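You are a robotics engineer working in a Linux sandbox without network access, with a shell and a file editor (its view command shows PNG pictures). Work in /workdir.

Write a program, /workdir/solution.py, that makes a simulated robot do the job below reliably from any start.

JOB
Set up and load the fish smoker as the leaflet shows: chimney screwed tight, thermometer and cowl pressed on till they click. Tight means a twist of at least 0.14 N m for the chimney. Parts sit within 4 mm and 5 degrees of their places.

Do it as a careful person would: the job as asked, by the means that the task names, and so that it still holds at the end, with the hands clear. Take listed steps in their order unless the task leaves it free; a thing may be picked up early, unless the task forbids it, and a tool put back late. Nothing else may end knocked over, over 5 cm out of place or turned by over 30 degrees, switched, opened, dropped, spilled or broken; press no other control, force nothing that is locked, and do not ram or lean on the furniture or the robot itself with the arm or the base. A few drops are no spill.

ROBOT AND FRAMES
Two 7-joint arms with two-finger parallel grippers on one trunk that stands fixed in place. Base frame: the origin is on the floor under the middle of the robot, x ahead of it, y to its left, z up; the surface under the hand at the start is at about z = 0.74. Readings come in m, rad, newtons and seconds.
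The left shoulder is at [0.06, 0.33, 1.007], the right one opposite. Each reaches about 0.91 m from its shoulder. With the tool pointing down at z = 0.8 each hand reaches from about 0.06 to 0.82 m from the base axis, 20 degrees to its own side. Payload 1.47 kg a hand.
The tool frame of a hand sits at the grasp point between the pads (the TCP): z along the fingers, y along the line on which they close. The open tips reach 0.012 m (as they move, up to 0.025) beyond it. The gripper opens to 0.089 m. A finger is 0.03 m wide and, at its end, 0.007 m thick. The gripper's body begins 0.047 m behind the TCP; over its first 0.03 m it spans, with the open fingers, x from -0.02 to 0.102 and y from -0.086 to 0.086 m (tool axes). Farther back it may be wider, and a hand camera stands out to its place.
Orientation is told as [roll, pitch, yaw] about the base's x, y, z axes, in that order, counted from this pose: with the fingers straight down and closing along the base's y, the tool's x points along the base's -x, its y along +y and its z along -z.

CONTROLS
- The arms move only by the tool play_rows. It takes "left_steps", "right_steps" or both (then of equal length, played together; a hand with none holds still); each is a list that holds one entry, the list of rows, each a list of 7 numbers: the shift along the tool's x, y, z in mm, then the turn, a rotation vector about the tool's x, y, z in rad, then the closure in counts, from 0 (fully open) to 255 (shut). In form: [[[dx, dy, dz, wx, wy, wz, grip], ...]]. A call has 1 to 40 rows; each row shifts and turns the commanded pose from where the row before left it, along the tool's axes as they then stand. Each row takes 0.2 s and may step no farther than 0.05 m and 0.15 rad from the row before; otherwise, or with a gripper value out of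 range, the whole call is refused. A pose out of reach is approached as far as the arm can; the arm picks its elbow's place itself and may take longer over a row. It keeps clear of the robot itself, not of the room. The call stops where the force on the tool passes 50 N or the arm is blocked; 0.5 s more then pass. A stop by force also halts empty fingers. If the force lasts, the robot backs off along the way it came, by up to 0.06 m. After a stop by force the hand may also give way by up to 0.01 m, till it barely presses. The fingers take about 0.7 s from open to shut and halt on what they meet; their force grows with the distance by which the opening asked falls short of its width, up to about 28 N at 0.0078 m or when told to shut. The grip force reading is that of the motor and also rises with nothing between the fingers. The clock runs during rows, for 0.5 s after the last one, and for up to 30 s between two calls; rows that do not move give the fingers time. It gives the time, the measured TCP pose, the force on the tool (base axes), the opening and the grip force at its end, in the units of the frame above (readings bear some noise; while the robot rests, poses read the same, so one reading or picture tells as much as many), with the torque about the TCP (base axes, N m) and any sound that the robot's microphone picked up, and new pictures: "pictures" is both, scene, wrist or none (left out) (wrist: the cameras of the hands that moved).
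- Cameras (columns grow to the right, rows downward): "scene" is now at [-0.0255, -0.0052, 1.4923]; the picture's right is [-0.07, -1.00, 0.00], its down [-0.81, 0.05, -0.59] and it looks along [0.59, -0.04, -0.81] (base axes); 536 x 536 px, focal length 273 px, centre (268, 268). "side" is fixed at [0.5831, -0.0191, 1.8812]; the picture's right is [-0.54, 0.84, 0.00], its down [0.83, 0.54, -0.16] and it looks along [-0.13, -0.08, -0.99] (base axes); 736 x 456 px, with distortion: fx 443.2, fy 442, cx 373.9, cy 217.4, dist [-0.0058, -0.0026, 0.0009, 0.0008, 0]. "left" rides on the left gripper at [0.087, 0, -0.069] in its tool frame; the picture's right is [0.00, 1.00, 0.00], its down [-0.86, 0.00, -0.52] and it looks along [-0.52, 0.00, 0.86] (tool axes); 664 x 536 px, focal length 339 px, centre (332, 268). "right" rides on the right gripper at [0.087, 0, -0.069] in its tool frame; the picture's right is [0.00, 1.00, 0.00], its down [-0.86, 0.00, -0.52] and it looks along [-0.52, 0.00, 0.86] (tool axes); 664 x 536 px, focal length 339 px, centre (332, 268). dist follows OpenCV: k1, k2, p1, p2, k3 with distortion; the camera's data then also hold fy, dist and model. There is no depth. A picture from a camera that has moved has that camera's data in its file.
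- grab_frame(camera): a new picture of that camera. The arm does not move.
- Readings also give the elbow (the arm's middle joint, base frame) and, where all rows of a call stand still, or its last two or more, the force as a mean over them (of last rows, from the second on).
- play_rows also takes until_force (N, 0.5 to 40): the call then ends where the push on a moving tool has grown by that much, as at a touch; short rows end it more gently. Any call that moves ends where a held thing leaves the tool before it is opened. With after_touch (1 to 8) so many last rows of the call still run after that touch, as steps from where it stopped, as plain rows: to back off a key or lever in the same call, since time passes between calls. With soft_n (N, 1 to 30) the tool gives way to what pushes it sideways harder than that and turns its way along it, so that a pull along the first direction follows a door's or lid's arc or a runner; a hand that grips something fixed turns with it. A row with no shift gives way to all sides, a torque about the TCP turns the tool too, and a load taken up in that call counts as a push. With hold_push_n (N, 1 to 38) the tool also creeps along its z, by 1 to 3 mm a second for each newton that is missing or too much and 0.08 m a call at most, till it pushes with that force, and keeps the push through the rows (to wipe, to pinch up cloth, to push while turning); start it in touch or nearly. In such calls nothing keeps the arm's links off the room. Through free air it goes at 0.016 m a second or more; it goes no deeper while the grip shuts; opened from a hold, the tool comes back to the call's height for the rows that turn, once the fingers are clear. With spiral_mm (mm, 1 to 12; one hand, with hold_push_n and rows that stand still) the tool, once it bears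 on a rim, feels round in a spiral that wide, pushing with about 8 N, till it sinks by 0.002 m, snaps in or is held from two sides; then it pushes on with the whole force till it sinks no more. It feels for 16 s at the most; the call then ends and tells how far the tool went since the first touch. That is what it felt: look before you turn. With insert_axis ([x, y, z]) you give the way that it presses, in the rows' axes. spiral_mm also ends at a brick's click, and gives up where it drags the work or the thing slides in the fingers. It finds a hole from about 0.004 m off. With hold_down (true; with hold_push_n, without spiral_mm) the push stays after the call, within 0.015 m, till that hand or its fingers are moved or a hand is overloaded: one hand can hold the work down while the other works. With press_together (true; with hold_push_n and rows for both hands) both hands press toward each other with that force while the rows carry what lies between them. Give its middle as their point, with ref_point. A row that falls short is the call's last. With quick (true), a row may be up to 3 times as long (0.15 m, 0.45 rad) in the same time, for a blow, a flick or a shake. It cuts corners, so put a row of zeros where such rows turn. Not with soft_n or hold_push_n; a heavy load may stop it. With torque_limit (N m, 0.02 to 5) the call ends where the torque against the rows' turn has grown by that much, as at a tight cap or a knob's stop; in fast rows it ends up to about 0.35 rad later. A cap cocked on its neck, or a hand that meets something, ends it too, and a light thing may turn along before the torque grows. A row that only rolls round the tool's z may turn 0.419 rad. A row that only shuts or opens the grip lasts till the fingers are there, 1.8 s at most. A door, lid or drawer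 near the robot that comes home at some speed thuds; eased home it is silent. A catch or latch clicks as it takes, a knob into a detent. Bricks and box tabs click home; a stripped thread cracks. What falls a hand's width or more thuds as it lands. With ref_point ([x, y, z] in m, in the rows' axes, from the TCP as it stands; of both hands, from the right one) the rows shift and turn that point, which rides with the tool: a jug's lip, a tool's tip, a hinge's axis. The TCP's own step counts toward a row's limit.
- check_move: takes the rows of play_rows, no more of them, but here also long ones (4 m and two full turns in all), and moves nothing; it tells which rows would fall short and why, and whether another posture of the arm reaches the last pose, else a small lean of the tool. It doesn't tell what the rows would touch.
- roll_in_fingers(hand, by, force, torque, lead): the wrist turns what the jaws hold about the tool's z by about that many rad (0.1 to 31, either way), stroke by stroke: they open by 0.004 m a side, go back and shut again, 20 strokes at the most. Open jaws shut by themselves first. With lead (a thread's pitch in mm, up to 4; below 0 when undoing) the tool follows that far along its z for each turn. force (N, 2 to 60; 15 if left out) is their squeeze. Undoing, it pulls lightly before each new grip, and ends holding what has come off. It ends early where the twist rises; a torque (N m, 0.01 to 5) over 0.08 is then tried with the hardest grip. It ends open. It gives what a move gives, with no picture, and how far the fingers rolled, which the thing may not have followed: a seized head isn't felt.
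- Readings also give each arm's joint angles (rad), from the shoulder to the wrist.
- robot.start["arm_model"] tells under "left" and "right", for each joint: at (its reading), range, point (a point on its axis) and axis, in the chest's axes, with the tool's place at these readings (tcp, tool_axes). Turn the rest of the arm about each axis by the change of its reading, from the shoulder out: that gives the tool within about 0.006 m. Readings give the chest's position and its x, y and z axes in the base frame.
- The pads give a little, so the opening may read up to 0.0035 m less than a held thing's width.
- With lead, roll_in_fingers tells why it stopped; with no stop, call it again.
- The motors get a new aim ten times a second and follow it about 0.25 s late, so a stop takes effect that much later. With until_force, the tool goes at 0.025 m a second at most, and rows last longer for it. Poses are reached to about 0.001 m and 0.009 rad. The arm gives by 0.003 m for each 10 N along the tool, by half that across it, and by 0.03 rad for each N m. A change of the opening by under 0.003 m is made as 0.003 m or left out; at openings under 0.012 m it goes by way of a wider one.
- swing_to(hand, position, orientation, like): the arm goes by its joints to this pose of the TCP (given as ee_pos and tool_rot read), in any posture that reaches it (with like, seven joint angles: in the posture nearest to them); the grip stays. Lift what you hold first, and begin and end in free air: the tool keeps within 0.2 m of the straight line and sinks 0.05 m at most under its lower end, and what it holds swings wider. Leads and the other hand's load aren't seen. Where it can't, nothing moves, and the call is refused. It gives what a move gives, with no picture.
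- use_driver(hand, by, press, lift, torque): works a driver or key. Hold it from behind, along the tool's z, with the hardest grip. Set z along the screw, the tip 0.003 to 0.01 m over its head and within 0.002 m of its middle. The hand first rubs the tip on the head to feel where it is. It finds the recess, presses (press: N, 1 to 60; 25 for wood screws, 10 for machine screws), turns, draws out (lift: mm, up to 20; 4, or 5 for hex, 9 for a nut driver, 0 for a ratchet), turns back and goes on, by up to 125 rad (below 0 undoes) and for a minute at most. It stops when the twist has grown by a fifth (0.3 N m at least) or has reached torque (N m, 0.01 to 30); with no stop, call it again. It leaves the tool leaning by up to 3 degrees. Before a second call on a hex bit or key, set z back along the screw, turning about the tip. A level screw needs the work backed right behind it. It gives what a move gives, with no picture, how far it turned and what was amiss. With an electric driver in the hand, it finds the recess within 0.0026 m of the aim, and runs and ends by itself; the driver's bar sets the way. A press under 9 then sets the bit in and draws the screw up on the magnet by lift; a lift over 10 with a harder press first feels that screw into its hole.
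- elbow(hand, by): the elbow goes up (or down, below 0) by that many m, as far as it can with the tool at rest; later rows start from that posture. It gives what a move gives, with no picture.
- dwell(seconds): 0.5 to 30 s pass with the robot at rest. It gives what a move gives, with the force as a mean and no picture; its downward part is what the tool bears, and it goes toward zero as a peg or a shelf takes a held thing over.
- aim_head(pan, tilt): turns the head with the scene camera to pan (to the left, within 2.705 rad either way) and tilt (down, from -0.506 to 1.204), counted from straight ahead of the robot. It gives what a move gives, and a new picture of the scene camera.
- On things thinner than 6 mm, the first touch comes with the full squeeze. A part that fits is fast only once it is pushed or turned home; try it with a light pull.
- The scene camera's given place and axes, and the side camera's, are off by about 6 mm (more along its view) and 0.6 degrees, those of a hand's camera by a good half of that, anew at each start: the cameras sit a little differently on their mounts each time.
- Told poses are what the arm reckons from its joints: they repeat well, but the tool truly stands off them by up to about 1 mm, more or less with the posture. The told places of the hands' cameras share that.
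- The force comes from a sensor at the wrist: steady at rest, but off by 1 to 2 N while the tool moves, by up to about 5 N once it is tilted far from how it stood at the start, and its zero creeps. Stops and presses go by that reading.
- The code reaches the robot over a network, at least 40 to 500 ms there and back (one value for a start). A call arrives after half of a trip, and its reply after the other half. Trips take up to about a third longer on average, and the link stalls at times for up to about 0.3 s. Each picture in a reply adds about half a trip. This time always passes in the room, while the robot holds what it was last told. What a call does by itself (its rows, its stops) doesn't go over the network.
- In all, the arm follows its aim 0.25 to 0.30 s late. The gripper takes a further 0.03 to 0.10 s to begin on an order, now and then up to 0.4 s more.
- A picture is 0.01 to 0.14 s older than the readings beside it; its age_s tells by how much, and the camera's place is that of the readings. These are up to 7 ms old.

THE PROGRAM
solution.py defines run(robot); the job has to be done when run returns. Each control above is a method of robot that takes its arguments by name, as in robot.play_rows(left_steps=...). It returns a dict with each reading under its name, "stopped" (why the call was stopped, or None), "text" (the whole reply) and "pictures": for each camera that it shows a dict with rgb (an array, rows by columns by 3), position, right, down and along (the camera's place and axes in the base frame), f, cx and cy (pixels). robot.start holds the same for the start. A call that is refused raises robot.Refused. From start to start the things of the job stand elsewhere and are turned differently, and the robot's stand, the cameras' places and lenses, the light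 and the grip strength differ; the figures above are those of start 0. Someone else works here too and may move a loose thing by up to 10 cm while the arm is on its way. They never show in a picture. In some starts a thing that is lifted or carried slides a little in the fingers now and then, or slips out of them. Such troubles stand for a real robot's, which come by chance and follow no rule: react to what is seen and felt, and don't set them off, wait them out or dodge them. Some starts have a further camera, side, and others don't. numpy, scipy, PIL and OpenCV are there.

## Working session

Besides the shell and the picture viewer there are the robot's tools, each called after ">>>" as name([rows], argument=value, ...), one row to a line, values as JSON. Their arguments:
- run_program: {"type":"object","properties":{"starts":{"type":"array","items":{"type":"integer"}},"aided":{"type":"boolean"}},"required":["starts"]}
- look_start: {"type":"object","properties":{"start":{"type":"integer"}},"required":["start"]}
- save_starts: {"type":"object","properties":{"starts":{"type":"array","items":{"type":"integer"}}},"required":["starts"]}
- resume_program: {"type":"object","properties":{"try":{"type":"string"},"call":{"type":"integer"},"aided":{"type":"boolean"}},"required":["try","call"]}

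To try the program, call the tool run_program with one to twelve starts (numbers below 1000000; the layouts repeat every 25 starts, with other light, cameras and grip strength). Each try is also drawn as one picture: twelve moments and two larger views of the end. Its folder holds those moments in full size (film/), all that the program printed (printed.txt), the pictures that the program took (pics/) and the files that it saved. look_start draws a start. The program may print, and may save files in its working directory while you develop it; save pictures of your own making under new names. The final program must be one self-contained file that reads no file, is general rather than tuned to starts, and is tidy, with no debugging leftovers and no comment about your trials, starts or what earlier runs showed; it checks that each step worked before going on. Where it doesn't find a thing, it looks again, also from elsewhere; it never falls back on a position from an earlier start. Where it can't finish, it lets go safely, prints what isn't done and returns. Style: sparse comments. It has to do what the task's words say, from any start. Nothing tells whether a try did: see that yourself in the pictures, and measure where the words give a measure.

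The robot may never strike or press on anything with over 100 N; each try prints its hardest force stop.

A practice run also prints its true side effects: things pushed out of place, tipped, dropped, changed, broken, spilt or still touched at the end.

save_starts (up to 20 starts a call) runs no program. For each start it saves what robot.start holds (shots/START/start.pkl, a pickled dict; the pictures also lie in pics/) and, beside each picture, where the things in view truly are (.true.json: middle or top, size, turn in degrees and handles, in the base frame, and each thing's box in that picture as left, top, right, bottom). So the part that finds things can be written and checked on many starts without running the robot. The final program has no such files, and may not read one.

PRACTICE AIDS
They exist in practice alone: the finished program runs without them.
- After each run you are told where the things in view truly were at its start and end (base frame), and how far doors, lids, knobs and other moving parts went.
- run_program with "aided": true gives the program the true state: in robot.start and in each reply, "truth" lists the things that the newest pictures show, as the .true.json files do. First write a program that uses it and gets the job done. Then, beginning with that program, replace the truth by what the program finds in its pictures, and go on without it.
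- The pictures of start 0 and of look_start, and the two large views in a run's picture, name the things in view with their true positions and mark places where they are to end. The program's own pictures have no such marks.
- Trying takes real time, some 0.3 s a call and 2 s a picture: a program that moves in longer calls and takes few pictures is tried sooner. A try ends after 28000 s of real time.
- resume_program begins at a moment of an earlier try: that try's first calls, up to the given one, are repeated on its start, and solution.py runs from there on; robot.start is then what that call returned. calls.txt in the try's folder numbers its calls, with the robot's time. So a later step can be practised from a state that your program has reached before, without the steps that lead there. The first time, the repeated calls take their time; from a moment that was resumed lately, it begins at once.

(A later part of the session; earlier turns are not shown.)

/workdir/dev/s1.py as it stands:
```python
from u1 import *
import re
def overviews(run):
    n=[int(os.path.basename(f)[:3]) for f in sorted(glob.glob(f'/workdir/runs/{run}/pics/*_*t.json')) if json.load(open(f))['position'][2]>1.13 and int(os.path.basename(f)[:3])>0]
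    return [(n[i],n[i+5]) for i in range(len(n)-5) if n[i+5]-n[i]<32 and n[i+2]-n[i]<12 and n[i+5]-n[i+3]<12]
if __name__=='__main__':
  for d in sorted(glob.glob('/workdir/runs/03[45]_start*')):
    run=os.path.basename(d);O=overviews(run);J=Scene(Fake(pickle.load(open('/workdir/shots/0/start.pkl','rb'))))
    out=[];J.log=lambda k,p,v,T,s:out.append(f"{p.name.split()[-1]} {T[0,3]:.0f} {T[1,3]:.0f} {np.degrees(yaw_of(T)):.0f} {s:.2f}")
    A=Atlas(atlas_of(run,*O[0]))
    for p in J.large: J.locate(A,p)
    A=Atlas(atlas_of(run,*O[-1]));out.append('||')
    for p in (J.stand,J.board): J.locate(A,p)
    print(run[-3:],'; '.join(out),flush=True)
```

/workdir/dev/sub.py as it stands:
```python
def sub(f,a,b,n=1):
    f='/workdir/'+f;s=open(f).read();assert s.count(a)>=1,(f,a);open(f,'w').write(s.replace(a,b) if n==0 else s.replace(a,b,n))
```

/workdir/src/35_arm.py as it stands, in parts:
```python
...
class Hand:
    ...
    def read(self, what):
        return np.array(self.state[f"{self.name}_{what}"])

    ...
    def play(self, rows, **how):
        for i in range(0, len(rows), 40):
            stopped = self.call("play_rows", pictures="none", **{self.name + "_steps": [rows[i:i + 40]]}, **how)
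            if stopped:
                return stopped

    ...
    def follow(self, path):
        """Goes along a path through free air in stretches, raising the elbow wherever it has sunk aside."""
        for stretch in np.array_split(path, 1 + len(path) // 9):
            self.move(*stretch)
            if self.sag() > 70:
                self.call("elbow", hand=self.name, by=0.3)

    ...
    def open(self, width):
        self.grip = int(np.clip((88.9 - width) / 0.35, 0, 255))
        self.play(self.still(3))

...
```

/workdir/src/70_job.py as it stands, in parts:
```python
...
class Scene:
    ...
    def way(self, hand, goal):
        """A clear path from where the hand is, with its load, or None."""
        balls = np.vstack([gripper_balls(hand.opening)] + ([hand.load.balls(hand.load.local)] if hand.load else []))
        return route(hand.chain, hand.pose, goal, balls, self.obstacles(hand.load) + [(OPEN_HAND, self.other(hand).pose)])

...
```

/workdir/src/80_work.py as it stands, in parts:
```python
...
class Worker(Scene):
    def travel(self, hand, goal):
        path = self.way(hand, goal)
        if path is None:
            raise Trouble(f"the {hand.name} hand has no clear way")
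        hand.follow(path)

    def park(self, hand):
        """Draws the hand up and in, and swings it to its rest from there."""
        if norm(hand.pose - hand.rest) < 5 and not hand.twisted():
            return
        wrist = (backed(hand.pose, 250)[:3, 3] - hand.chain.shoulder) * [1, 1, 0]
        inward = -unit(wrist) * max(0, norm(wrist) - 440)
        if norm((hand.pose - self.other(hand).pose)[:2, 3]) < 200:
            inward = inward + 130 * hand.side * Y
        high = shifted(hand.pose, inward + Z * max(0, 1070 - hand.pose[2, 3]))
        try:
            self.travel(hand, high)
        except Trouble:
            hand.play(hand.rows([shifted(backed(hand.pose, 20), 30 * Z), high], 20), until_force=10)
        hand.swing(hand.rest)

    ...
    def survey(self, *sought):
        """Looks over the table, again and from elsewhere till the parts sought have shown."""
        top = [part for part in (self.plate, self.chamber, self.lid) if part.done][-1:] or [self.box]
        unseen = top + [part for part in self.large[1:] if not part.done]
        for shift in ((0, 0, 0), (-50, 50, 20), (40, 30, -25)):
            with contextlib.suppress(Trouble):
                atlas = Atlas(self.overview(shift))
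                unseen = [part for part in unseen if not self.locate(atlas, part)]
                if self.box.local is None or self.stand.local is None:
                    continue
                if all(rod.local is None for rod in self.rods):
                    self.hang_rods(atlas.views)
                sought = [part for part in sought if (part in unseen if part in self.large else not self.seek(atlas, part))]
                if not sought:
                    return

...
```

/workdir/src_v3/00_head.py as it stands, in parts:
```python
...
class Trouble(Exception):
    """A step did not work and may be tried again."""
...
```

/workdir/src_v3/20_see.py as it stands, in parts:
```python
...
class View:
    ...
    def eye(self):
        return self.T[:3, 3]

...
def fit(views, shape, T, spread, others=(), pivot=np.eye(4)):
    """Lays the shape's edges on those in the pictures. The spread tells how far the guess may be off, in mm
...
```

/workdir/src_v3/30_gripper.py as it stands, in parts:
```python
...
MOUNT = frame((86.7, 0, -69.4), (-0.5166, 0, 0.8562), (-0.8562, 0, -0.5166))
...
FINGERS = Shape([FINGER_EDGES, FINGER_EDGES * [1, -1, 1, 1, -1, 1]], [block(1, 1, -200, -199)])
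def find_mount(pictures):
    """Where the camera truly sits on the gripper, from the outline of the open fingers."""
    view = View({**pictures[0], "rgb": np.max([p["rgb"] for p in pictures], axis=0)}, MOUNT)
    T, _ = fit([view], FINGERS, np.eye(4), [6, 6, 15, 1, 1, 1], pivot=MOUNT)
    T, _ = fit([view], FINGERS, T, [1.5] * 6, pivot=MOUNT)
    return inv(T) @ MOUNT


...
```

```bash
cd /workdir && grep -n -B8 -A2 'Trying' runs/036_start101/log.txt | cut -c1-170; echo ======; grep -n -B12 -A2 'Trying' runs/036_start112/log.txt | cut -c1-170; for s in 035_start118 035_start123 036_start108 034_start110; do echo $s; grep Trying runs/$s/log.txt | cut -c1-120; done
```

```text
10-115/48 2 study chimney (array([ 784.6, -460. ,  769.4]), [-0.01, -0.78, -0.63]) -0.01
11-139/59 3 study chimney (array([ 757.2, -497.6,  800. ]), [-0.0, 0.85, 0.52]) 0.21
12-175/74 4 study chimney (array([ 397.9, -402.9,  763.5]), [-0.98, -0.06, -0.2]) 0.14
13-228/86 5 study thermometer (array([427.8, -40.4, 753.7]), [-0.8, 0.4, 0.44]) 0.64
14-256/96 6 study cowl (array([ 474.6, -265. ,  766.7]), [-0.01, 0.0, 1.0]) 0.49
15-271/103 7 fit pan [ 0.5  3.  -1.5  0.8 -1.4 -0.3] 0.62
16-276/107 8 glance pan [ 0.8 -0.3 -1.1 -2.  -1.5 -0. ] 0.57
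17-282/110 grip pan right 50.0 27.8 short -0.4 lean 16 [0.2 0.3 0.1] [ 0.4  0.6  0.3  1.8 -0.7  0.6  1.2]
18:Trying again: the right hand was held up: stopped in row 5 (right hand): the held thing left the tool; the commanded pose is now the measured one.
19-325/140 locate box (array([ 649.9, -204.5,  740. ]), -170) 0.49
20-325/140 locate rod (array([679.4, 103.5, 737.3]), -94) 0.54
--
65-489/239 37 held chamber [-0.7  0.8  0.4  0.4  0.2 -0.1] 0.45
66-489/239 38 fit box [-0.1  0.  -2.8 -0.   0.5 -0. ] 0.53
67-492/241 down chamber [ 1.4 -0.1 10.4] [0.3, -0.24, 0.04] [ 2.4  0.3 -3.2] stopped in row 7 (right hand): the force
68-494/243 39 held chamber [-0.8 -0.1  0.2 -0.1  0.3  0.1] 0.42
69-494/243 40 fit box [-3.4 -5.8 -0.2 -0.2 -0.2  0.3] 0.44
70-498/245 down chamber [0.  1.  4.6] [0.88, 0.23, -0.11] [-0.2  0.  -2.5] stopped in row 12 (right hand): the forc
71-503/250 41 fit chamber [ 1.1 -3.1  3.7 -4.6 -0.8  0.4] 0.49
72-503/250 misfit chamber [ 6.3 11.4  4.7]
73:Trying again: the smoke chamber sits 6.3 mm aside, 11.4 mm high and 4.7 degrees off.
74-542/276 locate plate (array([ 648.2, -205.8,  775.7]), -171) 0.32
75-542/276 locate rod (array([679.6, 104. , 736.1]), -94) 0.62
--
92-616/316 51 held sprat [-0.2 -0.4  0.5  0.   0.5 -0.1] 0.49
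93-616/316 52 fit chamber [-0.7  3.5 -1.7  0.6 -0.3  0.2] 0.44
94-625/319 53 held sprat [ 0.  -0.1  0.5 -0.1 -0.   0. ] 0.55
95-625/319 54 fit chamber [-2.1 -3.  -0.8 -0.6  0.8 -0. ] 0.31
96-631/321 down sprat [ 0.6  0.8 -2.2] [-0.18, -0.21, 0.1] [0.7 0.  0.7] stopped in row 17 (right hand): the forc
97-636/326 55 fit chamber [ 1.6  2.6 -1.6  0.8 -0.3 -0. ] 0.44
98-636/326 56 fit sprat [ 0.6  1.   0.2 -0.  -1.1 -0.1] 0.55
99-636/326 misfit sprat [0.5 0.4 1.1]
100:Trying again: the right hand has no clear way.
101-677/354 locate chamber (array([ 651.1, -203.9,  781.3]), -170) 0.41
102-677/354 locate rod (array([679.6, 104.1, 735.8]), -94) 0.58
--
124-794/412 71 fit chamber [ 0.5  0.6 -1.3  0.7 -0.7  0.1] 0.51
125-797/414 down sprat [ 1.2 -0.3 10.2] [0.31, -0.3, -0.12] [ 1.1 -0.1  0.4] stopped in row 7 (right hand): the force
126-799/416 72 held sprat [ 0.3  1.3  3.5  1.1 -0.2 -0.1] 0.64
127-799/416 73 fit chamber [-0.3 -0.1 -1.5  0.7 -0.5  0.1] 0.51
128-803/418 down sprat [0.8 0.7 3. ] [-0.22, -0.41, 0.08] [ 2.1  0.2 -0.3] stopped in row 12 (right hand): the forc
129-808/423 74 fit chamber [ 0.1 -0.2 -2.   0.8 -0.3 -0.2] 0.47
130-808/423 75 fit sprat [-0.3 -0.5  0.7  0.8  0.3 -0. ] 0.57
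131-808/423 misfit sprat [1.  1.7 0.8]
132:Trying again: the right hand has no clear way.
133-849/450 locate chamber (array([ 650.1, -203.4,  782. ]), -170) 0.43
134-849/450 locate rod (array([680.2, 104.4, 735.9]), -94) 0.54
======
165-1161/540 down thermometer [ 0.2  0.1 31.4] [0.15, -0.02, -0.01] [ 0.1 -0.2  0.1] stopped in row 11 (right hand): the forc
166-1162/542 112 held thermometer [ 0.4 -1.3  0.   0.1  0.1  0.2] 0.54
167-1162/542 113 fit lid [ 0.1  0.2 -1.6 -0.5 -0.1 -0. ] 0.58
168-1169/544 down thermometer [ 0.5 -0.7 20.7] [0.18, -0.23, -0.14] [-0.1 -0.5  0.6] stopped in row 20 (right hand): the forc
169-1170/546 114 held thermometer [-0.3  0.9  0.  -0.1 -0.1 -0.1] 0.55
170-1170/546 115 fit lid [ 1.3  0.1 -1.5 -0.5 -0.1 -0. ] 0.59
171-1174/548 down thermometer [ 0.5  0.1 31.7] [0.23, -0.05, 0.27] [ 0.2 -0.1  0.1] stopped in row 11 (right hand): the forc
172-1176/550 116 held thermometer [-0.1  0.2  0.  -0.  -0.2 -0.4] 0.55
173-1176/550 117 fit lid [ 0.2 -0.  -1.3 -0.6 -0.2 -0. ] 0.6
174-1182/552 down thermometer [ 0.2  0.  23.3] [0.21, 0.16, -0.38] [0.1 0.  0. ] stopped in row 18 (right hand): the forc
175-1183/554 118 held thermometer [-0.8  2.9 -0.1  0.3  0.2  0.2] 0.54
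176-1183/554 119 fit lid [-2.5  1.2 -2.1 -0.1 -0.7  0.3] 0.24
177:Trying again: the smoker lid is not where it was.
178-1246/590 locate lid (array([557.7, -89.6, 913.1]), 176) 0.47
179-1246/590 locate rod (array([603. , 156.8, 737.2]), -89) 0.31
035_start118
Trying again: the right hand was held up: out of reach.
035_start123
Trying again: the left hand was held up: out of reach.
036_start108
Trying again: the right hand was held up: stopped in row 9 (right hand): the held thing left the tool; the commanded pos
Trying again: the right hand was held up: stopped in row 5 (right hand): the held thing left the tool; the commanded pos
034_start110
Trying again: the wood chip pan has moved.
Trying again: the right hand was held up: stopped in row 8 (right hand): the held thing left the tool; the commanded pos
```

```bash
cd /workdir && cat dev/world.py dev/dropR.py dev/c2.py; tail -n 30 runs/033_start210/log.txt | cut -c1-170
```

```text
from d import *
def from_truth(t):
    """name -> list of poses in my object frames"""
    out={}
    for n,l in t.items():
        for u in l:
            c=np.array(u['centre'])*1000;y=rad(u['yaw']);z=u['foot_top_z'][0]*1000
            if n in('thermometer','chimney','chimney cowl'):
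                a=rad(u['tilt']);T=pose(c,Z*y)@pose(turn=Y*a)
            elif 'rod' in n and n!='rod stand': T=flat(c[0],c[1],838,y)
            elif n=='drip plate': T=flat(c[0],c[1],c[2]-13,y)
            else: T=flat(c[0],c[1],z,y)
            out.setdefault(n,[]).append(T)
    return out
class Fake:
    def __init__(s,start): s.start=start
def fences(box):
    x,y=box[:2,3]
    return [(Shape([line((0,0,0),(1,0,0))],[[[0,-330,-50],[200,330,290]]]),pose((x+125,y,740),Y*np.arctan(0.45))),
            (Shape([line((0,0,0),(1,0,0))],[[[-900,-200,0],[900,0,900]]]),pose((x,y-550,740)))]
def job_of(s):
    st=pickle.load(open(f'/workdir/shots/{s}/start.pkl','rb'));J=Scene(Fake(st));P=from_truth(truth(s))
    for p in J.parts:
        if P.get(p.name): p.set(P[p.name].pop(0),None)
    R=J.sprats+J.salmon;c=np.mean([r.pose[:3,3] for r in R],0)
    J.stand.set(flat(c[0],c[1],740,yaw_of(R[0].pose)),None)
    for h in J.hands:
        J.state[h.name+'_ee_pos']=h.rest[:3,3]/1000;J.state[h.name+'_tool_rot']=Rotation.from_matrix(h.rest[:3,:3]@DOWN).as_euler('xyz')
    return J
def lean_of(g): return int(round(np.degrees(np.arccos(np.clip(-g.pose[2,2],-1,1)))))*(1 if g.pose[2,0]>=-1e-6 else -1)
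SH={'fire box':'BOX','wood chip pan':'PAN','drip plate':'PLATE','smoke chamber':'CHAMBER','sprat rod':'SPRATS','salmon rod':'SALMON','smoker lid':'LID','chimney':'CHIMNEY','thermometer':'THERMOMETER','chimney cowl':'COWL','rod stand':'STAND','board':'BOARD'}
def fits(run,start='*'):
    out={}
    with open(glob.glob(f'/workdir/runs/{run:03d}_start{start}/fits.pkl')[0],'rb') as f:
        while True:
            try: n,kind,name,T0,T,score,vs,others=pickle.load(f)
            except EOFError: return out
            V=[]
            for png,VT,ff,c,free,*loads in vs:
                rgb=cv2.imdecode(png,1);V.append(View({'rgb':rgb,'f':ff,'cx':c[0]+.5,'cy':c[1]+.5},VT,np.unpackbits(free)[:rgb.shape[0]*rgb.shape[1]].reshape(rgb.shape[:2]),[(globals()[SH[a]],b) for a,b in (loads[0] if loads else [])]))
            out[n]=dict(kind=kind,name=name,shape=globals()[SH[name]],T0=T0,T=T,score=score,views=V,others=[(globals()[SH[a]],b) for a,b in others])
def jointdims(items,make,d,free,widths=(2,1.5,1.5,1,1,0.8,0.8),dim_stiff=0.05):
    """items: [views, T, spread, others]; shared dims, separate poses"""
    d=dict(d)
    for w in widths:
        S=make(**d);S2=[make(**{**d,f:d[f]+0.01}) for f in free];A=[];b=[];m=[];n6=6*len(items)
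        for k,(views,T,spread,others) in enumerate(items):
            for v in views:
                pts,pix,n=v.trace(S,T,others)
                if not len(pts): continue
                eye=apply(inv(T),v.eye);E=S.outline(eye)[:,:3]
                idx=np.array([np.argmin(((E-p)**2).sum(1)) for p in pts]);J=v.slopes(T,pts,n)
                R=np.zeros((len(pts),n6+len(free)));R[:,6*k:6*k+6]=J
                for j,s in enumerate(S2):
                    E2=s.outline(eye)[:,:3]
                    if len(E2)==len(E): R[:,n6+j]=(J[:,:3]*(E2[idx]-E[idx])/0.01).sum(1)
                o,me=peaks(v.contrast(pix,n,int(2*w+2)),w);A.append(R);b.append(o);m.append(me)
        A=np.vstack(A);b=np.concatenate(b);m=np.concatenate(m)
        st=np.r_[np.concatenate([0.1/(np.array(i[2],float)+1e-4)**2 for i in items]),np.full(len(free),dim_stiff)];x=np.zeros(A.shape[1])
        for _ in range(6):
            W=A.T*m/(1+((b-A@x)/(0.5*w))**2);x=np.linalg.solve(W@A+np.diag(st),W@b)
        for k,i in enumerate(items): i[1]=nudged(i[1],x[6*k:6*k+6])
        for f,e in zip(free,x[n6:]): d[f]+=e
    print('score',m.mean().round(3),'med',np.median(np.abs(b)).round(2),{f:round(float(d[f]),2) for f in free})
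    return d
def seg(a,b,n): return line(a,b,norm(np.subtract(b,a))/(n+0.5))
def over(s):
    f=sorted(glob.glob(f'/workdir/runs/01[5-9]_start{s}/over.pkl'))
    if not f: return None
    c=f'/tmp/over{s}.pkl';o=pickle.load(open(f[-1],'rb'))
    if not os.path.exists(c): pickle.dump({h:(find_mount([p for p,_ in o[h]]),1) for h in('left','right')},open(c,'wb'))
    M=pickle.load(open(c,'rb'));o['mounts']=M
    o['views']=[View(p,T@M[h][0],free_pixels(p,M[h][0],88.9)) for h in('left','right') for p,T in o[h][1:]]
    return o
def full(s):
    J=job_of(s);f=f'/tmp/found{s}.pkl'
    if os.path.exists(f):
        F=pickle.load(open(f,'rb'));J.board.set(flat(*F[2][:2,3],740,yaw_of(F[2])),None)
        for p,T in zip(J.fittings,F[-3:]):
            if T is not None and norm(T[:3,3]-p.pose[:3,3])<10 and angle(p.pose[:3,2],Z)>0.2: p.set(pose(p.pose[:3,3],T[:3,:3]),None)
    if J.board.local is None: J.board.set(flat(J.box.pose[0,3]-160,J.box.pose[1,3],740,-np.pi/2),None)
    if J.box.pose[:3,0]@(-0.3,-1,0)<0: J.box.set(J.box.pose@flat(0,0,0,np.pi),None)
    return J
ROWS=(2,9);NDROP={'sprat rod':1,'salmon rod':1};Job.assemble=_rods
from s1 import *
M=pickle.load(open('mounts.pkl','rb'));D=[]
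for d in sorted(glob.glob('/workdir/runs/03[456]_start*')):
    run=os.path.basename(d);start=int(run.split('start')[1]);lo,hi=overviews(run)[0]
    for h,name in enumerate(('left','right')):
        if (start,h)==(101,0): continue
        P=[loadpic(f) for f in sorted(glob.glob(f'{d}/pics/*_{name}.png')) if int(os.path.basename(f)[:3])<=hi][:4]
        D.append((View({**P[0],'rgb':np.max([p['rgb'] for p in P],0)},MOUNT),M[start][h]))
pts=np.array([(0,0,20),(0,0,100),(0,0,220.)])
def ev(tag,f):
    E=[];X6=[]
    for v,Mt in D:
        Me=f(v);E.append(apply(Me@inv(Mt),pts)-pts);d=inv(Me)@Mt;X6.append(np.r_[d[:3,3],np.degrees(rotvec(d))])
    E=np.array(E);X6=np.array(X6);print(tag,'mean',X6.mean(0),'sd',X6.std(0),'\n   bias',E.mean(0).ravel(),'\n   sd  ',E.std(0).ravel(),'max',np.abs(E-E.mean(0)).max((0,2)),flush=True)
def old(v):
    T,_=fit([v],FINGERS,np.eye(4),[6,6,15,1,1,1],pivot=MOUNT);T,_=fit([v],FINGERS,T,[1.5]*6,pivot=MOUNT);return inv(T)@MOUNT
ev('old',old)
for r in (0.001,0.05,0.08,0.12,0.2):
    def new(v):
        T,_=fit([v],FINGERS,np.eye(4),[6,6,15,r,r,0.7],pivot=MOUNT);return inv(T)@MOUNT
    ev(r,new)
    def new2(v):
        T,_=fit([v],FINGERS,np.eye(4),[6,6,15,0.001,0.001,0.7],pivot=MOUNT);T,_=fit([v],FINGERS,T,[1.5,1.5,3,r,r,0.3],pivot=MOUNT);return inv(T)@MOUNT
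    ev(('two',r),new2)
1920/893 1 fit sprat [-0.6 -0.3  0.8 -0.2  0.9 -0.3] 0.52
1925/897 2 glance sprat [ 0.1  0.6  0.9 -2.3  0.4 -0. ] 0.58
1931/900 grip sprat left 6.0 27.4 short -0.1 lean 3 [-0.4  0.2  0.7] [-0.   0.5  0.3  1.7 -0.2  1.   0.3]
feel [ 4.8 -0.7 18.4] [-0.1  0.2 19.9] [ 0.7  0.  -1. ] stopped in row 18 (left hand): the force on the tool changed by as much as was asked; the commanded pose now lies 
Trying again the rod is caught
1945/909 3 fit sprat [-0.4 -0.2  0.2 -0.7  1.1  0.4] 0.56
1950/913 4 glance sprat [ 0.1  1.   0.6 -1.9 -0.   0. ] 0.57
1956/916 grip sprat left 6.0 27.8 short -0.8 lean 3 [0.1 0.1 1. ] [-0.   0.5  0.3  1.7 -0.1  1.   0.3]
feel [27.7 -0.6 95.1] [  0.1   0.1 -20.2] [-0.3  0.  -0.1] None
1967/920 5 held sprat [-0.1 -1.   1.6  2.5  0.1  0.1] 0.57
1967/920 6 fit chamber [ 1.4  2.4 -1.7  0.6 -0.1  0.1] 0.56
1974/923 7 held sprat [-0.1 -0.4 -1.3 -0.8  0.3 -0.1] 0.57
1974/923 8 fit chamber [-0.  -0.1 -1.5  0.4 -0.1  0.1] 0.34
1978/925 down sprat [ 0.  -1.  11.6] [-0.17, -0.24, 0.3] [-1.   0.7  2. ] stopped in row 8 (left hand): the force 
1980/927 9 held sprat [ 0.   0.   0.1  0.2 -0.1  0.1] 0.54
1980/927 10 fit chamber [ 0.7 -4.7 -0.9 -0.9 -0.2 -0.1] 0.36
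1985/929 down sprat [ 0.5 -0.6  1.9] [-0.09, -0.41, -0.07] [-0.1  0.7  1.6] stopped in row 15 (left hand): the force
1990/934 11 fit chamber [ 0.   3.4 -2.   0.5 -0.1 -0.1] 0.5
1990/934 12 fit sprat [-0.3 -0.7 -0.   0.4  2.2  0.1] 0.53
1990/934 misfit sprat [0.3 0.8 2.2]
Not done: wood chip pan, wood chip pan, drip plate, smoker lid, sprat rod, sprat rod, salmon rod, salmon rod, chimney, thermometer, chimney cowl
```

```bash
cd /workdir && rm -rf src_v4 && cp -r src src_v4 && python - <<'E'
exec(open('/workdir/dev/sub.py').read())
sub('src/30_gripper.py','''    T, _ = fit([view], FINGERS, np.eye(4), [6, 6, 15, 1, 1, 1], pivot=MOUNT)
    T, _ = fit([view], FINGERS, T, [1.5] * 6, pivot=MOUNT)
''','''    T, _ = fit([view], FINGERS, np.eye(4), [6, 6, 15, 0.1, 0.1, 0.7], pivot=MOUNT)
''')
sub('src/80_work.py','''        path = self.way(hand, goal)
        if path is None:
            raise Trouble(f"the {hand.name} hand has no clear way")
''','''        path = self.way(hand, goal)
        if path is None and not hand.load:
            self.park(hand)
            path = self.way(hand, goal)
        if path is None:
            raise Trouble(f"the {hand.name} hand has no clear way")
''')
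sub('src/80_work.py','''        try:
            self.travel(hand, high)
        except Trouble:
            hand.play(''','''        with contextlib.suppress(Trouble):
            hand.follow(self.way(hand, high) or [hand.pose])
        if norm(hand.pose - high) > 10:
            hand.play(''')
E
cat dev/c1.py | head -60; ./mk.sh dev/dbg.py; df -h /workdir | tail -1; du -sh runs
```

```text
from world import *
import re
np.set_printoptions(precision=2,suppress=True,linewidth=200)
def rows_for(v,shape,T,others,w):
    pts,pix,n=v.trace(shape,T,others)
    if len(pts)<5: return None
    o,m=peaks(v.contrast(pix,n,int(2*w+2)),w)
    local=apply(inv(v.T)@T,pts)
    return v.slopes(T,pts,n),-v.slopes(v.T,local,n),o,m
def bundle(groups,hands,widths=(2.5,2,1.5,1.2,1,0.9,0.9)):
    """groups: [shape,T,[(view,hand,others)]]"""
    tot=np.zeros(12)
    for w in widths:
        N=12+6*len(groups);A=[];b=[];m=[]
        for k,(shape,T,vs) in enumerate(groups):
            for v,h,others in vs:
                r=rows_for(v,shape,T,others,w)
                if r is None: continue
                R=np.zeros((len(r[2]),N));R[:,6*h:6*h+6]=r[1];R[:,12+6*k:18+6*k]=r[0];A.append(R);b.append(r[2]);m.append(r[3])
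        A=np.vstack(A);b=np.concatenate(b);m=np.concatenate(m);x=np.zeros(N)
        for _ in range(5):
            W=A.T*m/(1+((b-A@x)/0.7)**2);x=np.linalg.solve(W@A+0.01*np.eye(N),W@b)
        for k,g in enumerate(groups):
            g[1]=nudged(g[1],x[12+6*k:18+6*k])
            for v,h,_ in g[2]: v.T=nudged(v.T,x[6*h:6*h+6])
        tot+=x[:12]
    return tot.reshape(2,6),m.mean()
def load(run,start):
    d=f'/workdir/runs/{run:03d}_start{start}';F=fits(run,start)
    P=[(json.load(open(f))['position'],'right' in os.path.basename(f)) for f in glob.glob(d+'/pics/*_*t.json')];pos=np.array([p for p,_ in P])*1000
    G={};seen=set()
    L=open(d+'/log.txt').read()
    for n,f in F.items():
        if f['kind'] not in('fit','glance') or f['score']<0.4 or f['name'] in('chimney','thermometer','chimney cowl','sprat rod','salmon rod'): continue
        key=(f['name'],*np.round(f['T'][:3,3]/1).astype(int))
        key=next((k for k in G if k[0]==key[0] and norm(np.subtract(k[1:],key[1:]))<9),key)
        for v in f['views']:
            if v.loads and v.loads[0][0] is CHAMBER or (key,v.T.tobytes()) in seen: continue
            seen.add((key,v.T.tobytes()));G.setdefault(key,[f['shape'],f['T'],[]])[2].append((v,int(P[norm(pos-v.eye,axis=1).argmin()][1]),f['others']))
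    for g in G.values(): g[2]=[(View({'rgb':v.rgb,'f':v.f,'cx':v.centre[0]+.5,'cy':v.centre[1]+.5},v.T,v.free,v.loads),h,o) for v,h,o in g[2][::1+len(g[2])//14]]
    return [g for g in G.values() if len(g[2])>1]
if __name__=='__main__':
    out={}
    for d in sorted(glob.glob('/workdir/runs/03[456]_start*')):
        run,start=map(int,re.findall(r'(\d+)_start(\d+)',d)[0])
        ck=pickle.load(open(sorted(glob.glob(d+'/ck_*'))[0],'rb'));G=load(run,start);x,m=bundle(G,None)
        M=[nudged(ck['hands'][h][0],x[h]) for h in (0,1)];out[start]=M
        for h in (0,1):
            D=inv(MOUNT)@M[h];E=inv(MOUNT)@ck['hands'][h][0]
            print(start,'LR'[h],'used',np.r_[E[:3,3],np.degrees(rotvec(E))],'bundle',np.r_[D[:3,3],np.degrees(rotvec(D))],'diff',x[h],round(m,2),flush=True)
        del G
    pickle.dump(out,open('/workdir/dev/mounts.pkl','wb'))
/dev/vda        252G   13G   70G  15% /
11G	runs
```

>>> run_program(starts=[125,126,127,128,129,130,131])

```text
start 125: the program ran to its end; ended at 1352 s after 635 calls; force stops 0; side effects: none; picture: runs/037_start125/film.png
truly, at the start (base frame, m): fire box middle [0.561, -0.093, 0.767], turned -97.0 degrees; drip plate middle [0.417, 0.32, 0.766], turned 142.0 degrees; smoke chamber middle [0.598, -0.393, 0.811], turned -90.0 degrees; wood chip pan middle [0.407, 0.116, 0.755], turned -89.0 degrees; wood chip pan middle [0.489, 0.118, 0.755], turned -89.0 degrees; sprat rod middle [0.612, 0.302, 0.81], turned -89.0 degrees; salmon rod middle [0.614, 0.138, 0.814], turned -89.0 degrees; sprat rod middle [0.612, 0.261, 0.81], turned -89.0 degrees; sprat rod middle [0.613, 0.22, 0.81], turned -89.0 degrees; salmon rod middle [0.615, 0.097, 0.814], turned -89.0 degrees; sprat rod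 middle [0.614, 0.179, 0.81], turned -89.0 degrees; smoker lid middle [0.426, -0.394, 0.764], turned -90.0 degrees; thermometer middle [0.46, 0.034, 0.767], turned 42.0 degrees; chimney middle [0.324, -0.076, 0.757], turned -18.0 degrees; chimney cowl middle [0.338, -0.155, 0.762], turned -176.0 degrees; rod stand middle [0.528, 0.198, 0.792], turned -89.0 degrees
truly, at the end (base frame, m): fire box middle [0.561, -0.093, 0.767], turned -97.0 degrees; drip plate middle [0.562, -0.093, 0.791], turned -97.0 degrees; smoke chamber middle [0.561, -0.092, 0.852], turned 82.0 degrees; wood chip pan middle [0.565, -0.062, 0.76], turned 83.0 degrees; wood chip pan middle [0.557, -0.123, 0.76], turned 82.0 degrees; sprat rod middle [0.572, -0.013, 0.86], turned -97.0 degrees; salmon rod middle [0.555, -0.139, 0.864], turned -97.0 degrees; sprat rod middle [0.564, -0.077, 0.86], turned -98.0 degrees; sprat rod middle [0.56, -0.108, 0.86], turned -97.0 degrees; salmon rod middle [0.569, -0.045, 0.864], turned -98.0 degrees; sprat rod middle [0.551, -0.171, 0.86], turned -98.0 degrees; smoker lid middle [0.562, -0.092, 0.935], turned -98.0 degrees; thermometer middle [0.57, -0.028, 0.928], turned 27.0 degrees; chimney middle [0.552, -0.159, 0.95], turned 124.0 degrees; chimney cowl middle [0.552, -0.159, 0.981], turned -5.0 degrees; smoker tray middle [0.511, -0.394, 0.746], turned -90.0 degrees
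Trying again: the wood chip pan has moved.
The smoker is set up and loaded.

start 126: the program ran to its end; ended at 1768 s after 719 calls; force stops 0; side effects: none; picture: runs/037_start126/film.png
truly, at the start (base frame, m): fire box middle [0.656, -0.205, 0.767], turned 10.0 degrees; drip plate middle [0.523, 0.17, 0.764], turned -94.0 degrees; smoke chamber middle [0.686, -0.482, 0.811], turned -87.0 degrees; wood chip pan middle [0.472, 0.038, 0.755], turned -94.0 degrees; wood chip pan middle [0.553, 0.033, 0.755], turned -94.0 degrees; sprat rod middle [0.691, 0.206, 0.81], turned -94.0 degrees; salmon rod middle [0.679, 0.043, 0.814], turned -94.0 degrees; sprat rod middle [0.688, 0.165, 0.81], turned -94.0 degrees; sprat rod middle [0.685, 0.125, 0.81], turned -94.0 degrees; salmon rod middle [0.677, 0.002, 0.814], turned -94.0 degrees; sprat rod middle [0.682, 0.084, 0.81], turned -94.0 degrees; smoker lid middle [0.515, -0.492, 0.764], turned -87.0 degrees; thermometer middle [0.428, -0.04, 0.752], turned 89.0 degrees; chimney middle [0.431, -0.184, 0.763], turned -122.0 degrees; chimney cowl middle [0.474, -0.265, 0.766], turned -88.0 degrees; fittings holder middle [0.472, -0.197, 0.763], turned -88.0 degrees
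truly, at the end (base frame, m): fire box middle [0.656, -0.205, 0.767], turned 10.0 degrees; drip plate middle [0.656, -0.206, 0.791], turned -170.0 degrees; smoke chamber middle [0.655, -0.206, 0.852], turned -170.0 degrees; wood chip pan middle [0.625, -0.21, 0.76], turned -169.0 degrees; wood chip pan middle [0.686, -0.2, 0.76], turned -170.0 degrees; sprat rod middle [0.577, -0.222, 0.86], turned -170.0 degrees; salmon rod middle [0.702, -0.198, 0.864], turned 10.0 degrees; sprat rod middle [0.639, -0.209, 0.86], turned 10.0 degrees; sprat rod middle [0.671, -0.204, 0.86], turned 10.0 degrees; salmon rod middle [0.607, -0.215, 0.864], turned 10.0 degrees; sprat rod middle [0.733, -0.192, 0.86], turned 10.0 degrees; smoker lid middle [0.654, -0.207, 0.935], turned -170.0 degrees; thermometer middle [0.717, -0.195, 0.928], turned -174.0 degrees; chimney middle [0.587, -0.218, 0.95], turned 78.0 degrees; chimney cowl middle [0.587, -0.218, 0.981], turned 8.0 degrees; fittings holder middle [0.473, -0.197, 0.763], turned -88.0 degrees
Trying again: the thermometer does not click.
The smoker is set up and loaded.

start 127: the program ran to its end; ended at 1288 s after 583 calls; force stops 0; side effects: none; picture: runs/037_start127/film.png
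truly, at the start (base frame, m): fire box middle [0.605, -0.196, 0.767], turned -96.0 degrees; drip plate middle [0.471, 0.18, 0.765], turned -105.0 degrees; smoke chamber middle [0.65, -0.477, 0.811], turned -89.0 degrees; wood chip pan middle [0.446, 0.018, 0.755], turned -87.0 degrees; wood chip pan middle [0.531, 0.039, 0.755], turned 97.0 degrees; sprat rod middle [0.642, 0.212, 0.81], turned -87.0 degrees; salmon rod middle [0.651, 0.049, 0.814], turned -87.0 degrees; sprat rod middle [0.644, 0.171, 0.81], turned -87.0 degrees; sprat rod middle [0.647, 0.131, 0.81], turned -87.0 degrees; salmon rod middle [0.654, 0.008, 0.814], turned -87.0 degrees; sprat rod middle [0.649, 0.09, 0.81], turned -87.0 degrees; smoker lid middle [0.478, -0.48, 0.764], turned -89.0 degrees; thermometer middle [0.517, -0.075, 0.762], turned -173.0 degrees; chimney middle [0.472, -0.18, 0.763], turned 112.0 degrees; chimney cowl middle [0.41, -0.285, 0.761], turned -20.0 degrees; rod stand middle [0.563, 0.105, 0.792], turned -87.0 degrees
truly, at the end (base frame, m): fire box middle [0.605, -0.196, 0.767], turned -96.0 degrees; drip plate middle [0.605, -0.195, 0.791], turned -97.0 degrees; smoke chamber middle [0.605, -0.196, 0.852], turned -97.0 degrees; wood chip pan middle [0.602, -0.226, 0.76], turned 84.0 degrees; wood chip pan middle [0.609, -0.166, 0.76], turned 84.0 degrees; sprat rod middle [0.616, -0.117, 0.86], turned -97.0 degrees; salmon rod middle [0.611, -0.148, 0.864], turned -97.0 degrees; sprat rod middle [0.608, -0.18, 0.86], turned -97.0 degrees; sprat rod middle [0.604, -0.212, 0.86], turned -97.0 degrees; salmon rod middle [0.601, -0.243, 0.864], turned -97.0 degrees; sprat rod middle [0.597, -0.275, 0.86], turned -97.0 degrees; smoker lid middle [0.606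, -0.196, 0.935], turned -97.0 degrees; thermometer middle [0.614, -0.132, 0.928], turned -105.0 degrees; chimney middle [0.597, -0.263, 0.95], turned 79.0 degrees; chimney cowl middle [0.597, -0.263, 0.981], turned 32.0 degrees; smoker tray middle [0.563, -0.478, 0.746], turned -89.0 degrees
The smoker is set up and loaded.

start 128: the program ran to its end; ended at 1122 s after 533 calls; force stops 0; side effects: none; picture: runs/037_start128/film.png
truly, at the start (base frame, m): fire box middle [0.639, -0.196, 0.767], turned -92.0 degrees; drip plate middle [0.496, 0.237, 0.766], turned 180.0 degrees; smoke chamber middle [0.683, -0.496, 0.811], turned -86.0 degrees; wood chip pan middle [0.485, 0.017, 0.755], turned -89.0 degrees; wood chip pan middle [0.567, 0.018, 0.755], turned -89.0 degrees; sprat rod middle [0.69, 0.202, 0.81], turned -89.0 degrees; salmon rod middle [0.692, 0.038, 0.814], turned -89.0 degrees; sprat rod middle [0.69, 0.161, 0.81], turned -89.0 degrees; sprat rod middle [0.691, 0.12, 0.81], turned -89.0 degrees; salmon rod middle [0.692, -0.003, 0.814], turned -89.0 degrees; sprat rod middle [0.691, 0.079, 0.81], turned -89.0 degrees; smoker lid middle [0.511, -0.507, 0.764], turned -86.0 degrees; thermometer middle [0.476, -0.122, 0.778], turned -90.0 degrees; chimney middle [0.494, -0.197, 0.769], turned 115.0 degrees; chimney cowl middle [0.485, -0.305, 0.761], turned 82.0 degrees; fittings holder middle [0.476, -0.19, 0.763], turned -90.0 degrees
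truly, at the end (base frame, m): fire box middle [0.639, -0.196, 0.767], turned -92.0 degrees; drip plate middle [0.64, -0.196, 0.791], turned 88.0 degrees; smoke chamber middle [0.639, -0.196, 0.852], turned -93.0 degrees; wood chip pan middle [0.638, -0.227, 0.76], turned -92.0 degrees; wood chip pan middle [0.64, -0.165, 0.76], turned -92.0 degrees; sprat rod middle [0.643, -0.117, 0.86], turned -93.0 degrees; salmon rod middle [0.638, -0.245, 0.864], turned -92.0 degrees; sprat rod middle [0.641, -0.18, 0.86], turned -92.0 degrees; sprat rod middle [0.639, -0.213, 0.86], turned -93.0 degrees; salmon rod middle [0.642, -0.149, 0.864], turned -93.0 degrees; sprat rod middle [0.636, -0.276, 0.86], turned -93.0 degrees; smoker lid middle [0.64, -0.196, 0.935], turned -93.0 degrees; thermometer middle [0.643, -0.132, 0.928], turned 117.0 degrees; chimney middle [0.636, -0.264, 0.95], turned 1.0 degrees; chimney cowl middle [0.636, -0.264, 0.981], turned 50.0 degrees
The smoker is set up and loaded.

start 129: the program ran to its end; ended at 1401 s after 615 calls; force stops 0; side effects: none; picture: runs/037_start129/film.png
truly, at the start (base frame, m): fire box middle [0.61, -0.04, 0.767], turned 81.0 degrees; drip plate middle [0.491, 0.364, 0.766], turned 167.0 degrees; smoke chamber middle [0.646, -0.356, 0.811], turned -93.0 degrees; wood chip pan middle [0.456, 0.17, 0.755], turned -88.0 degrees; wood chip pan middle [0.542, 0.192, 0.755], turned 52.0 degrees; sprat rod middle [0.656, 0.36, 0.81], turned -88.0 degrees; salmon rod middle [0.662, 0.196, 0.814], turned -88.0 degrees; sprat rod middle [0.658, 0.319, 0.81], turned -88.0 degrees; sprat rod middle [0.659, 0.278, 0.81], turned -88.0 degrees; salmon rod middle [0.663, 0.155, 0.814],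 turned -88.0 degrees; sprat rod middle [0.66, 0.237, 0.81], turned -88.0 degrees; smoker lid middle [0.474, -0.347, 0.764], turned -93.0 degrees; thermometer middle [0.393, 0.039, 0.762], turned 93.0 degrees; chimney middle [0.397, -0.053, 0.763], turned -37.0 degrees; chimney cowl middle [0.467, -0.158, 0.761], turned -132.0 degrees; fittings holder middle [0.436, -0.05, 0.763], turned -85.0 degrees
truly, at the end (base frame, m): fire box middle [0.61, -0.04, 0.767], turned 81.0 degrees; drip plate middle [0.611, -0.04, 0.791], turned 81.0 degrees; smoke chamber middle [0.61, -0.04, 0.852], turned -99.0 degrees; wood chip pan middle [0.615, -0.01, 0.76], turned -98.0 degrees; wood chip pan middle [0.606, -0.07, 0.76], turned -99.0 degrees; sprat rod middle [0.608, -0.056, 0.86], turned -99.0 degrees; salmon rod middle [0.603, -0.088, 0.864], turned -98.0 degrees; sprat rod middle [0.599, -0.119, 0.86], turned -98.0 degrees; sprat rod middle [0.613, -0.025, 0.86], turned -98.0 degrees; salmon rod middle [0.618, 0.007, 0.864], turned -98.0 degrees; sprat rod middle [0.623, 0.039, 0.86], turned -98.0 degrees; smoker lid middle [0.61, -0.039, 0.935], turned -99.0 degrees; thermometer middle [0.62, 0.024, 0.928], turned 21.0 degrees; chimney middle [0.6, -0.106, 0.95], turned 30.0 degrees; chimney cowl middle [0.6, -0.106, 0.981], turned 73.0 degrees; smoker tray middle [0.559, -0.352, 0.746], turned -93.0 degrees
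The smoker is set up and loaded.

start 130: the program ran to its end; ended at 1495 s after 690 calls; force stops 0; side effects: none; picture: runs/037_start130/film.png
truly, at the start (base frame, m): fire box middle [0.623, -0.04, 0.767], turned -90.0 degrees; drip plate middle [0.546, 0.342, 0.765], turned 54.0 degrees; smoke chamber middle [0.714, -0.37, 0.811], turned -91.0 degrees; wood chip pan middle [0.503, 0.193, 0.755], turned -91.0 degrees; wood chip pan middle [0.585, 0.191, 0.755], turned -91.0 degrees; sprat rod middle [0.714, 0.371, 0.81], turned -91.0 degrees; salmon rod middle [0.71, 0.207, 0.814], turned -91.0 degrees; sprat rod middle [0.713, 0.33, 0.81], turned -91.0 degrees; sprat rod middle [0.712, 0.289, 0.81], turned -91.0 degrees; salmon rod middle [0.709, 0.166, 0.814], turned -91.0 degrees; sprat rod middle [0.711, 0.248, 0.81], turned -91.0 degrees; smoker lid middle [0.542, -0.366, 0.764], turned -91.0 degrees; thermometer middle [0.496, 0.076, 0.757], turned 175.0 degrees; chimney middle [0.416, -0.01, 0.757], turned -14.0 degrees; chimney cowl middle [0.497, -0.108, 0.766], turned -32.0 degrees; fittings holder middle [0.474, -0.031, 0.763], turned -92.0 degrees
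truly, at the end (base frame, m): fire box middle [0.623, -0.04, 0.767], turned -90.0 degrees; drip plate middle [0.623, -0.04, 0.791], turned -90.0 degrees; smoke chamber middle [0.623, -0.04, 0.852], turned -90.0 degrees; wood chip pan middle [0.623, -0.008, 0.76], turned -90.0 degrees; wood chip pan middle [0.622, -0.072, 0.76], turned -90.0 degrees; sprat rod middle [0.624, 0.039, 0.86], turned -90.0 degrees; salmon rod middle [0.624, 0.008, 0.864], turned -90.0 degrees; sprat rod middle [0.624, -0.025, 0.86], turned -90.0 degrees; sprat rod middle [0.623, -0.056, 0.86], turned -90.0 degrees; salmon rod middle [0.623, -0.089, 0.864], turned -90.0 degrees; sprat rod middle [0.622, -0.121, 0.86], turned -90.0 degrees; smoker lid middle [0.623, -0.039, 0.935], turned -90.0 degrees; thermometer middle [0.623, 0.025, 0.928], turned -81.0 degrees; chimney middle [0.622, -0.107, 0.95], turned -141.0 degrees; chimney cowl middle [0.622, -0.107, 0.981], turned 88.0 degrees
The smoker is set up and loaded.

start 131: the program ran to its end; ended at 3874 s after 1691 calls; force stops 0; side effects: none; picture: runs/037_start131/film.png
truly, at the start (base frame, m): fire box middle [0.564, -0.114, 0.767], turned 180.0 degrees; drip plate middle [0.4, 0.213, 0.765], turned 30.0 degrees; smoke chamber middle [0.603, -0.46, 0.811], turned -90.0 degrees; wood chip pan middle [0.383, 0.08, 0.755], turned -88.0 degrees; wood chip pan middle [0.465, 0.083, 0.755], turned -88.0 degrees; sprat rod middle [0.583, 0.27, 0.81], turned -88.0 degrees; salmon rod middle [0.589, 0.106, 0.814], turned -88.0 degrees; sprat rod middle [0.585, 0.229, 0.81], turned -88.0 degrees; sprat rod middle [0.586, 0.188, 0.81], turned -88.0 degrees; salmon rod middle [0.59, 0.065, 0.814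], turned -88.0 degrees; sprat rod middle [0.588, 0.147, 0.81], turned -88.0 degrees; smoker lid middle [0.431, -0.462, 0.764], turned -90.0 degrees; thermometer middle [0.353, -0.003, 0.767], turned 39.0 degrees; chimney middle [0.337, -0.138, 0.769], turned -72.0 degrees; chimney cowl middle [0.352, -0.208, 0.766], turned -88.0 degrees; fittings holder middle [0.35, -0.14, 0.763], turned -88.0 degrees
truly, at the end (base frame, m): fire box middle [0.564, -0.114, 0.767], turned 180.0 degrees; drip plate middle [0.563, -0.114, 0.791], turned 0.0 degrees; smoke chamber middle [0.564, -0.114, 0.852], turned 0.0 degrees; wood chip pan middle [0.595, -0.114, 0.76], turned -179.0 degrees; wood chip pan middle [0.533, -0.114, 0.76], turned 180.0 degrees; sprat rod middle [0.484, -0.115, 0.86], turned 180.0 degrees; salmon rod middle [0.612, -0.115, 0.864], turned 0.0 degrees; sprat rod middle [0.548, -0.115, 0.86], turned 180.0 degrees; sprat rod middle [0.58, -0.114, 0.86], turned 0.0 degrees; salmon rod middle [0.516, -0.114, 0.864], turned 180.0 degrees; sprat rod middle [0.644, -0.115, 0.86], turned 0.0 degrees; smoker lid middle [0.564, -0.114, 0.935], turned -180.0 degrees; thermometer middle [0.353, -0.003, 0.767], turned 39.0 degrees; chimney middle [0.109, -0.164, 0.063], turned 140.0 degrees; chimney cowl middle [0.352, -0.208, 0.766], turned -88.0 degrees; smoker tray middle [0.516, -0.461, 0.746], turned -90.0 degrees
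Trying again: the left hand was held up: stopped in row 5 (left hand): the held thing left the tool; the commanded pose is now the measured one.
Trying again: the left hand was held up: stopped in row 6 (left hand): the held thing left the tool; the commanded pose is now the measured one.
Trying again: the chimney is nowhere to be seen.
Trying again: no grip takes the chimney to its place.
Trying again: the chimney is nowhere to be seen.
Trying again: the chimney is nowhere to be seen.
Giving up: the chimney is nowhere to be seen.
Not done: chimney, thermometer, chimney cowl
```

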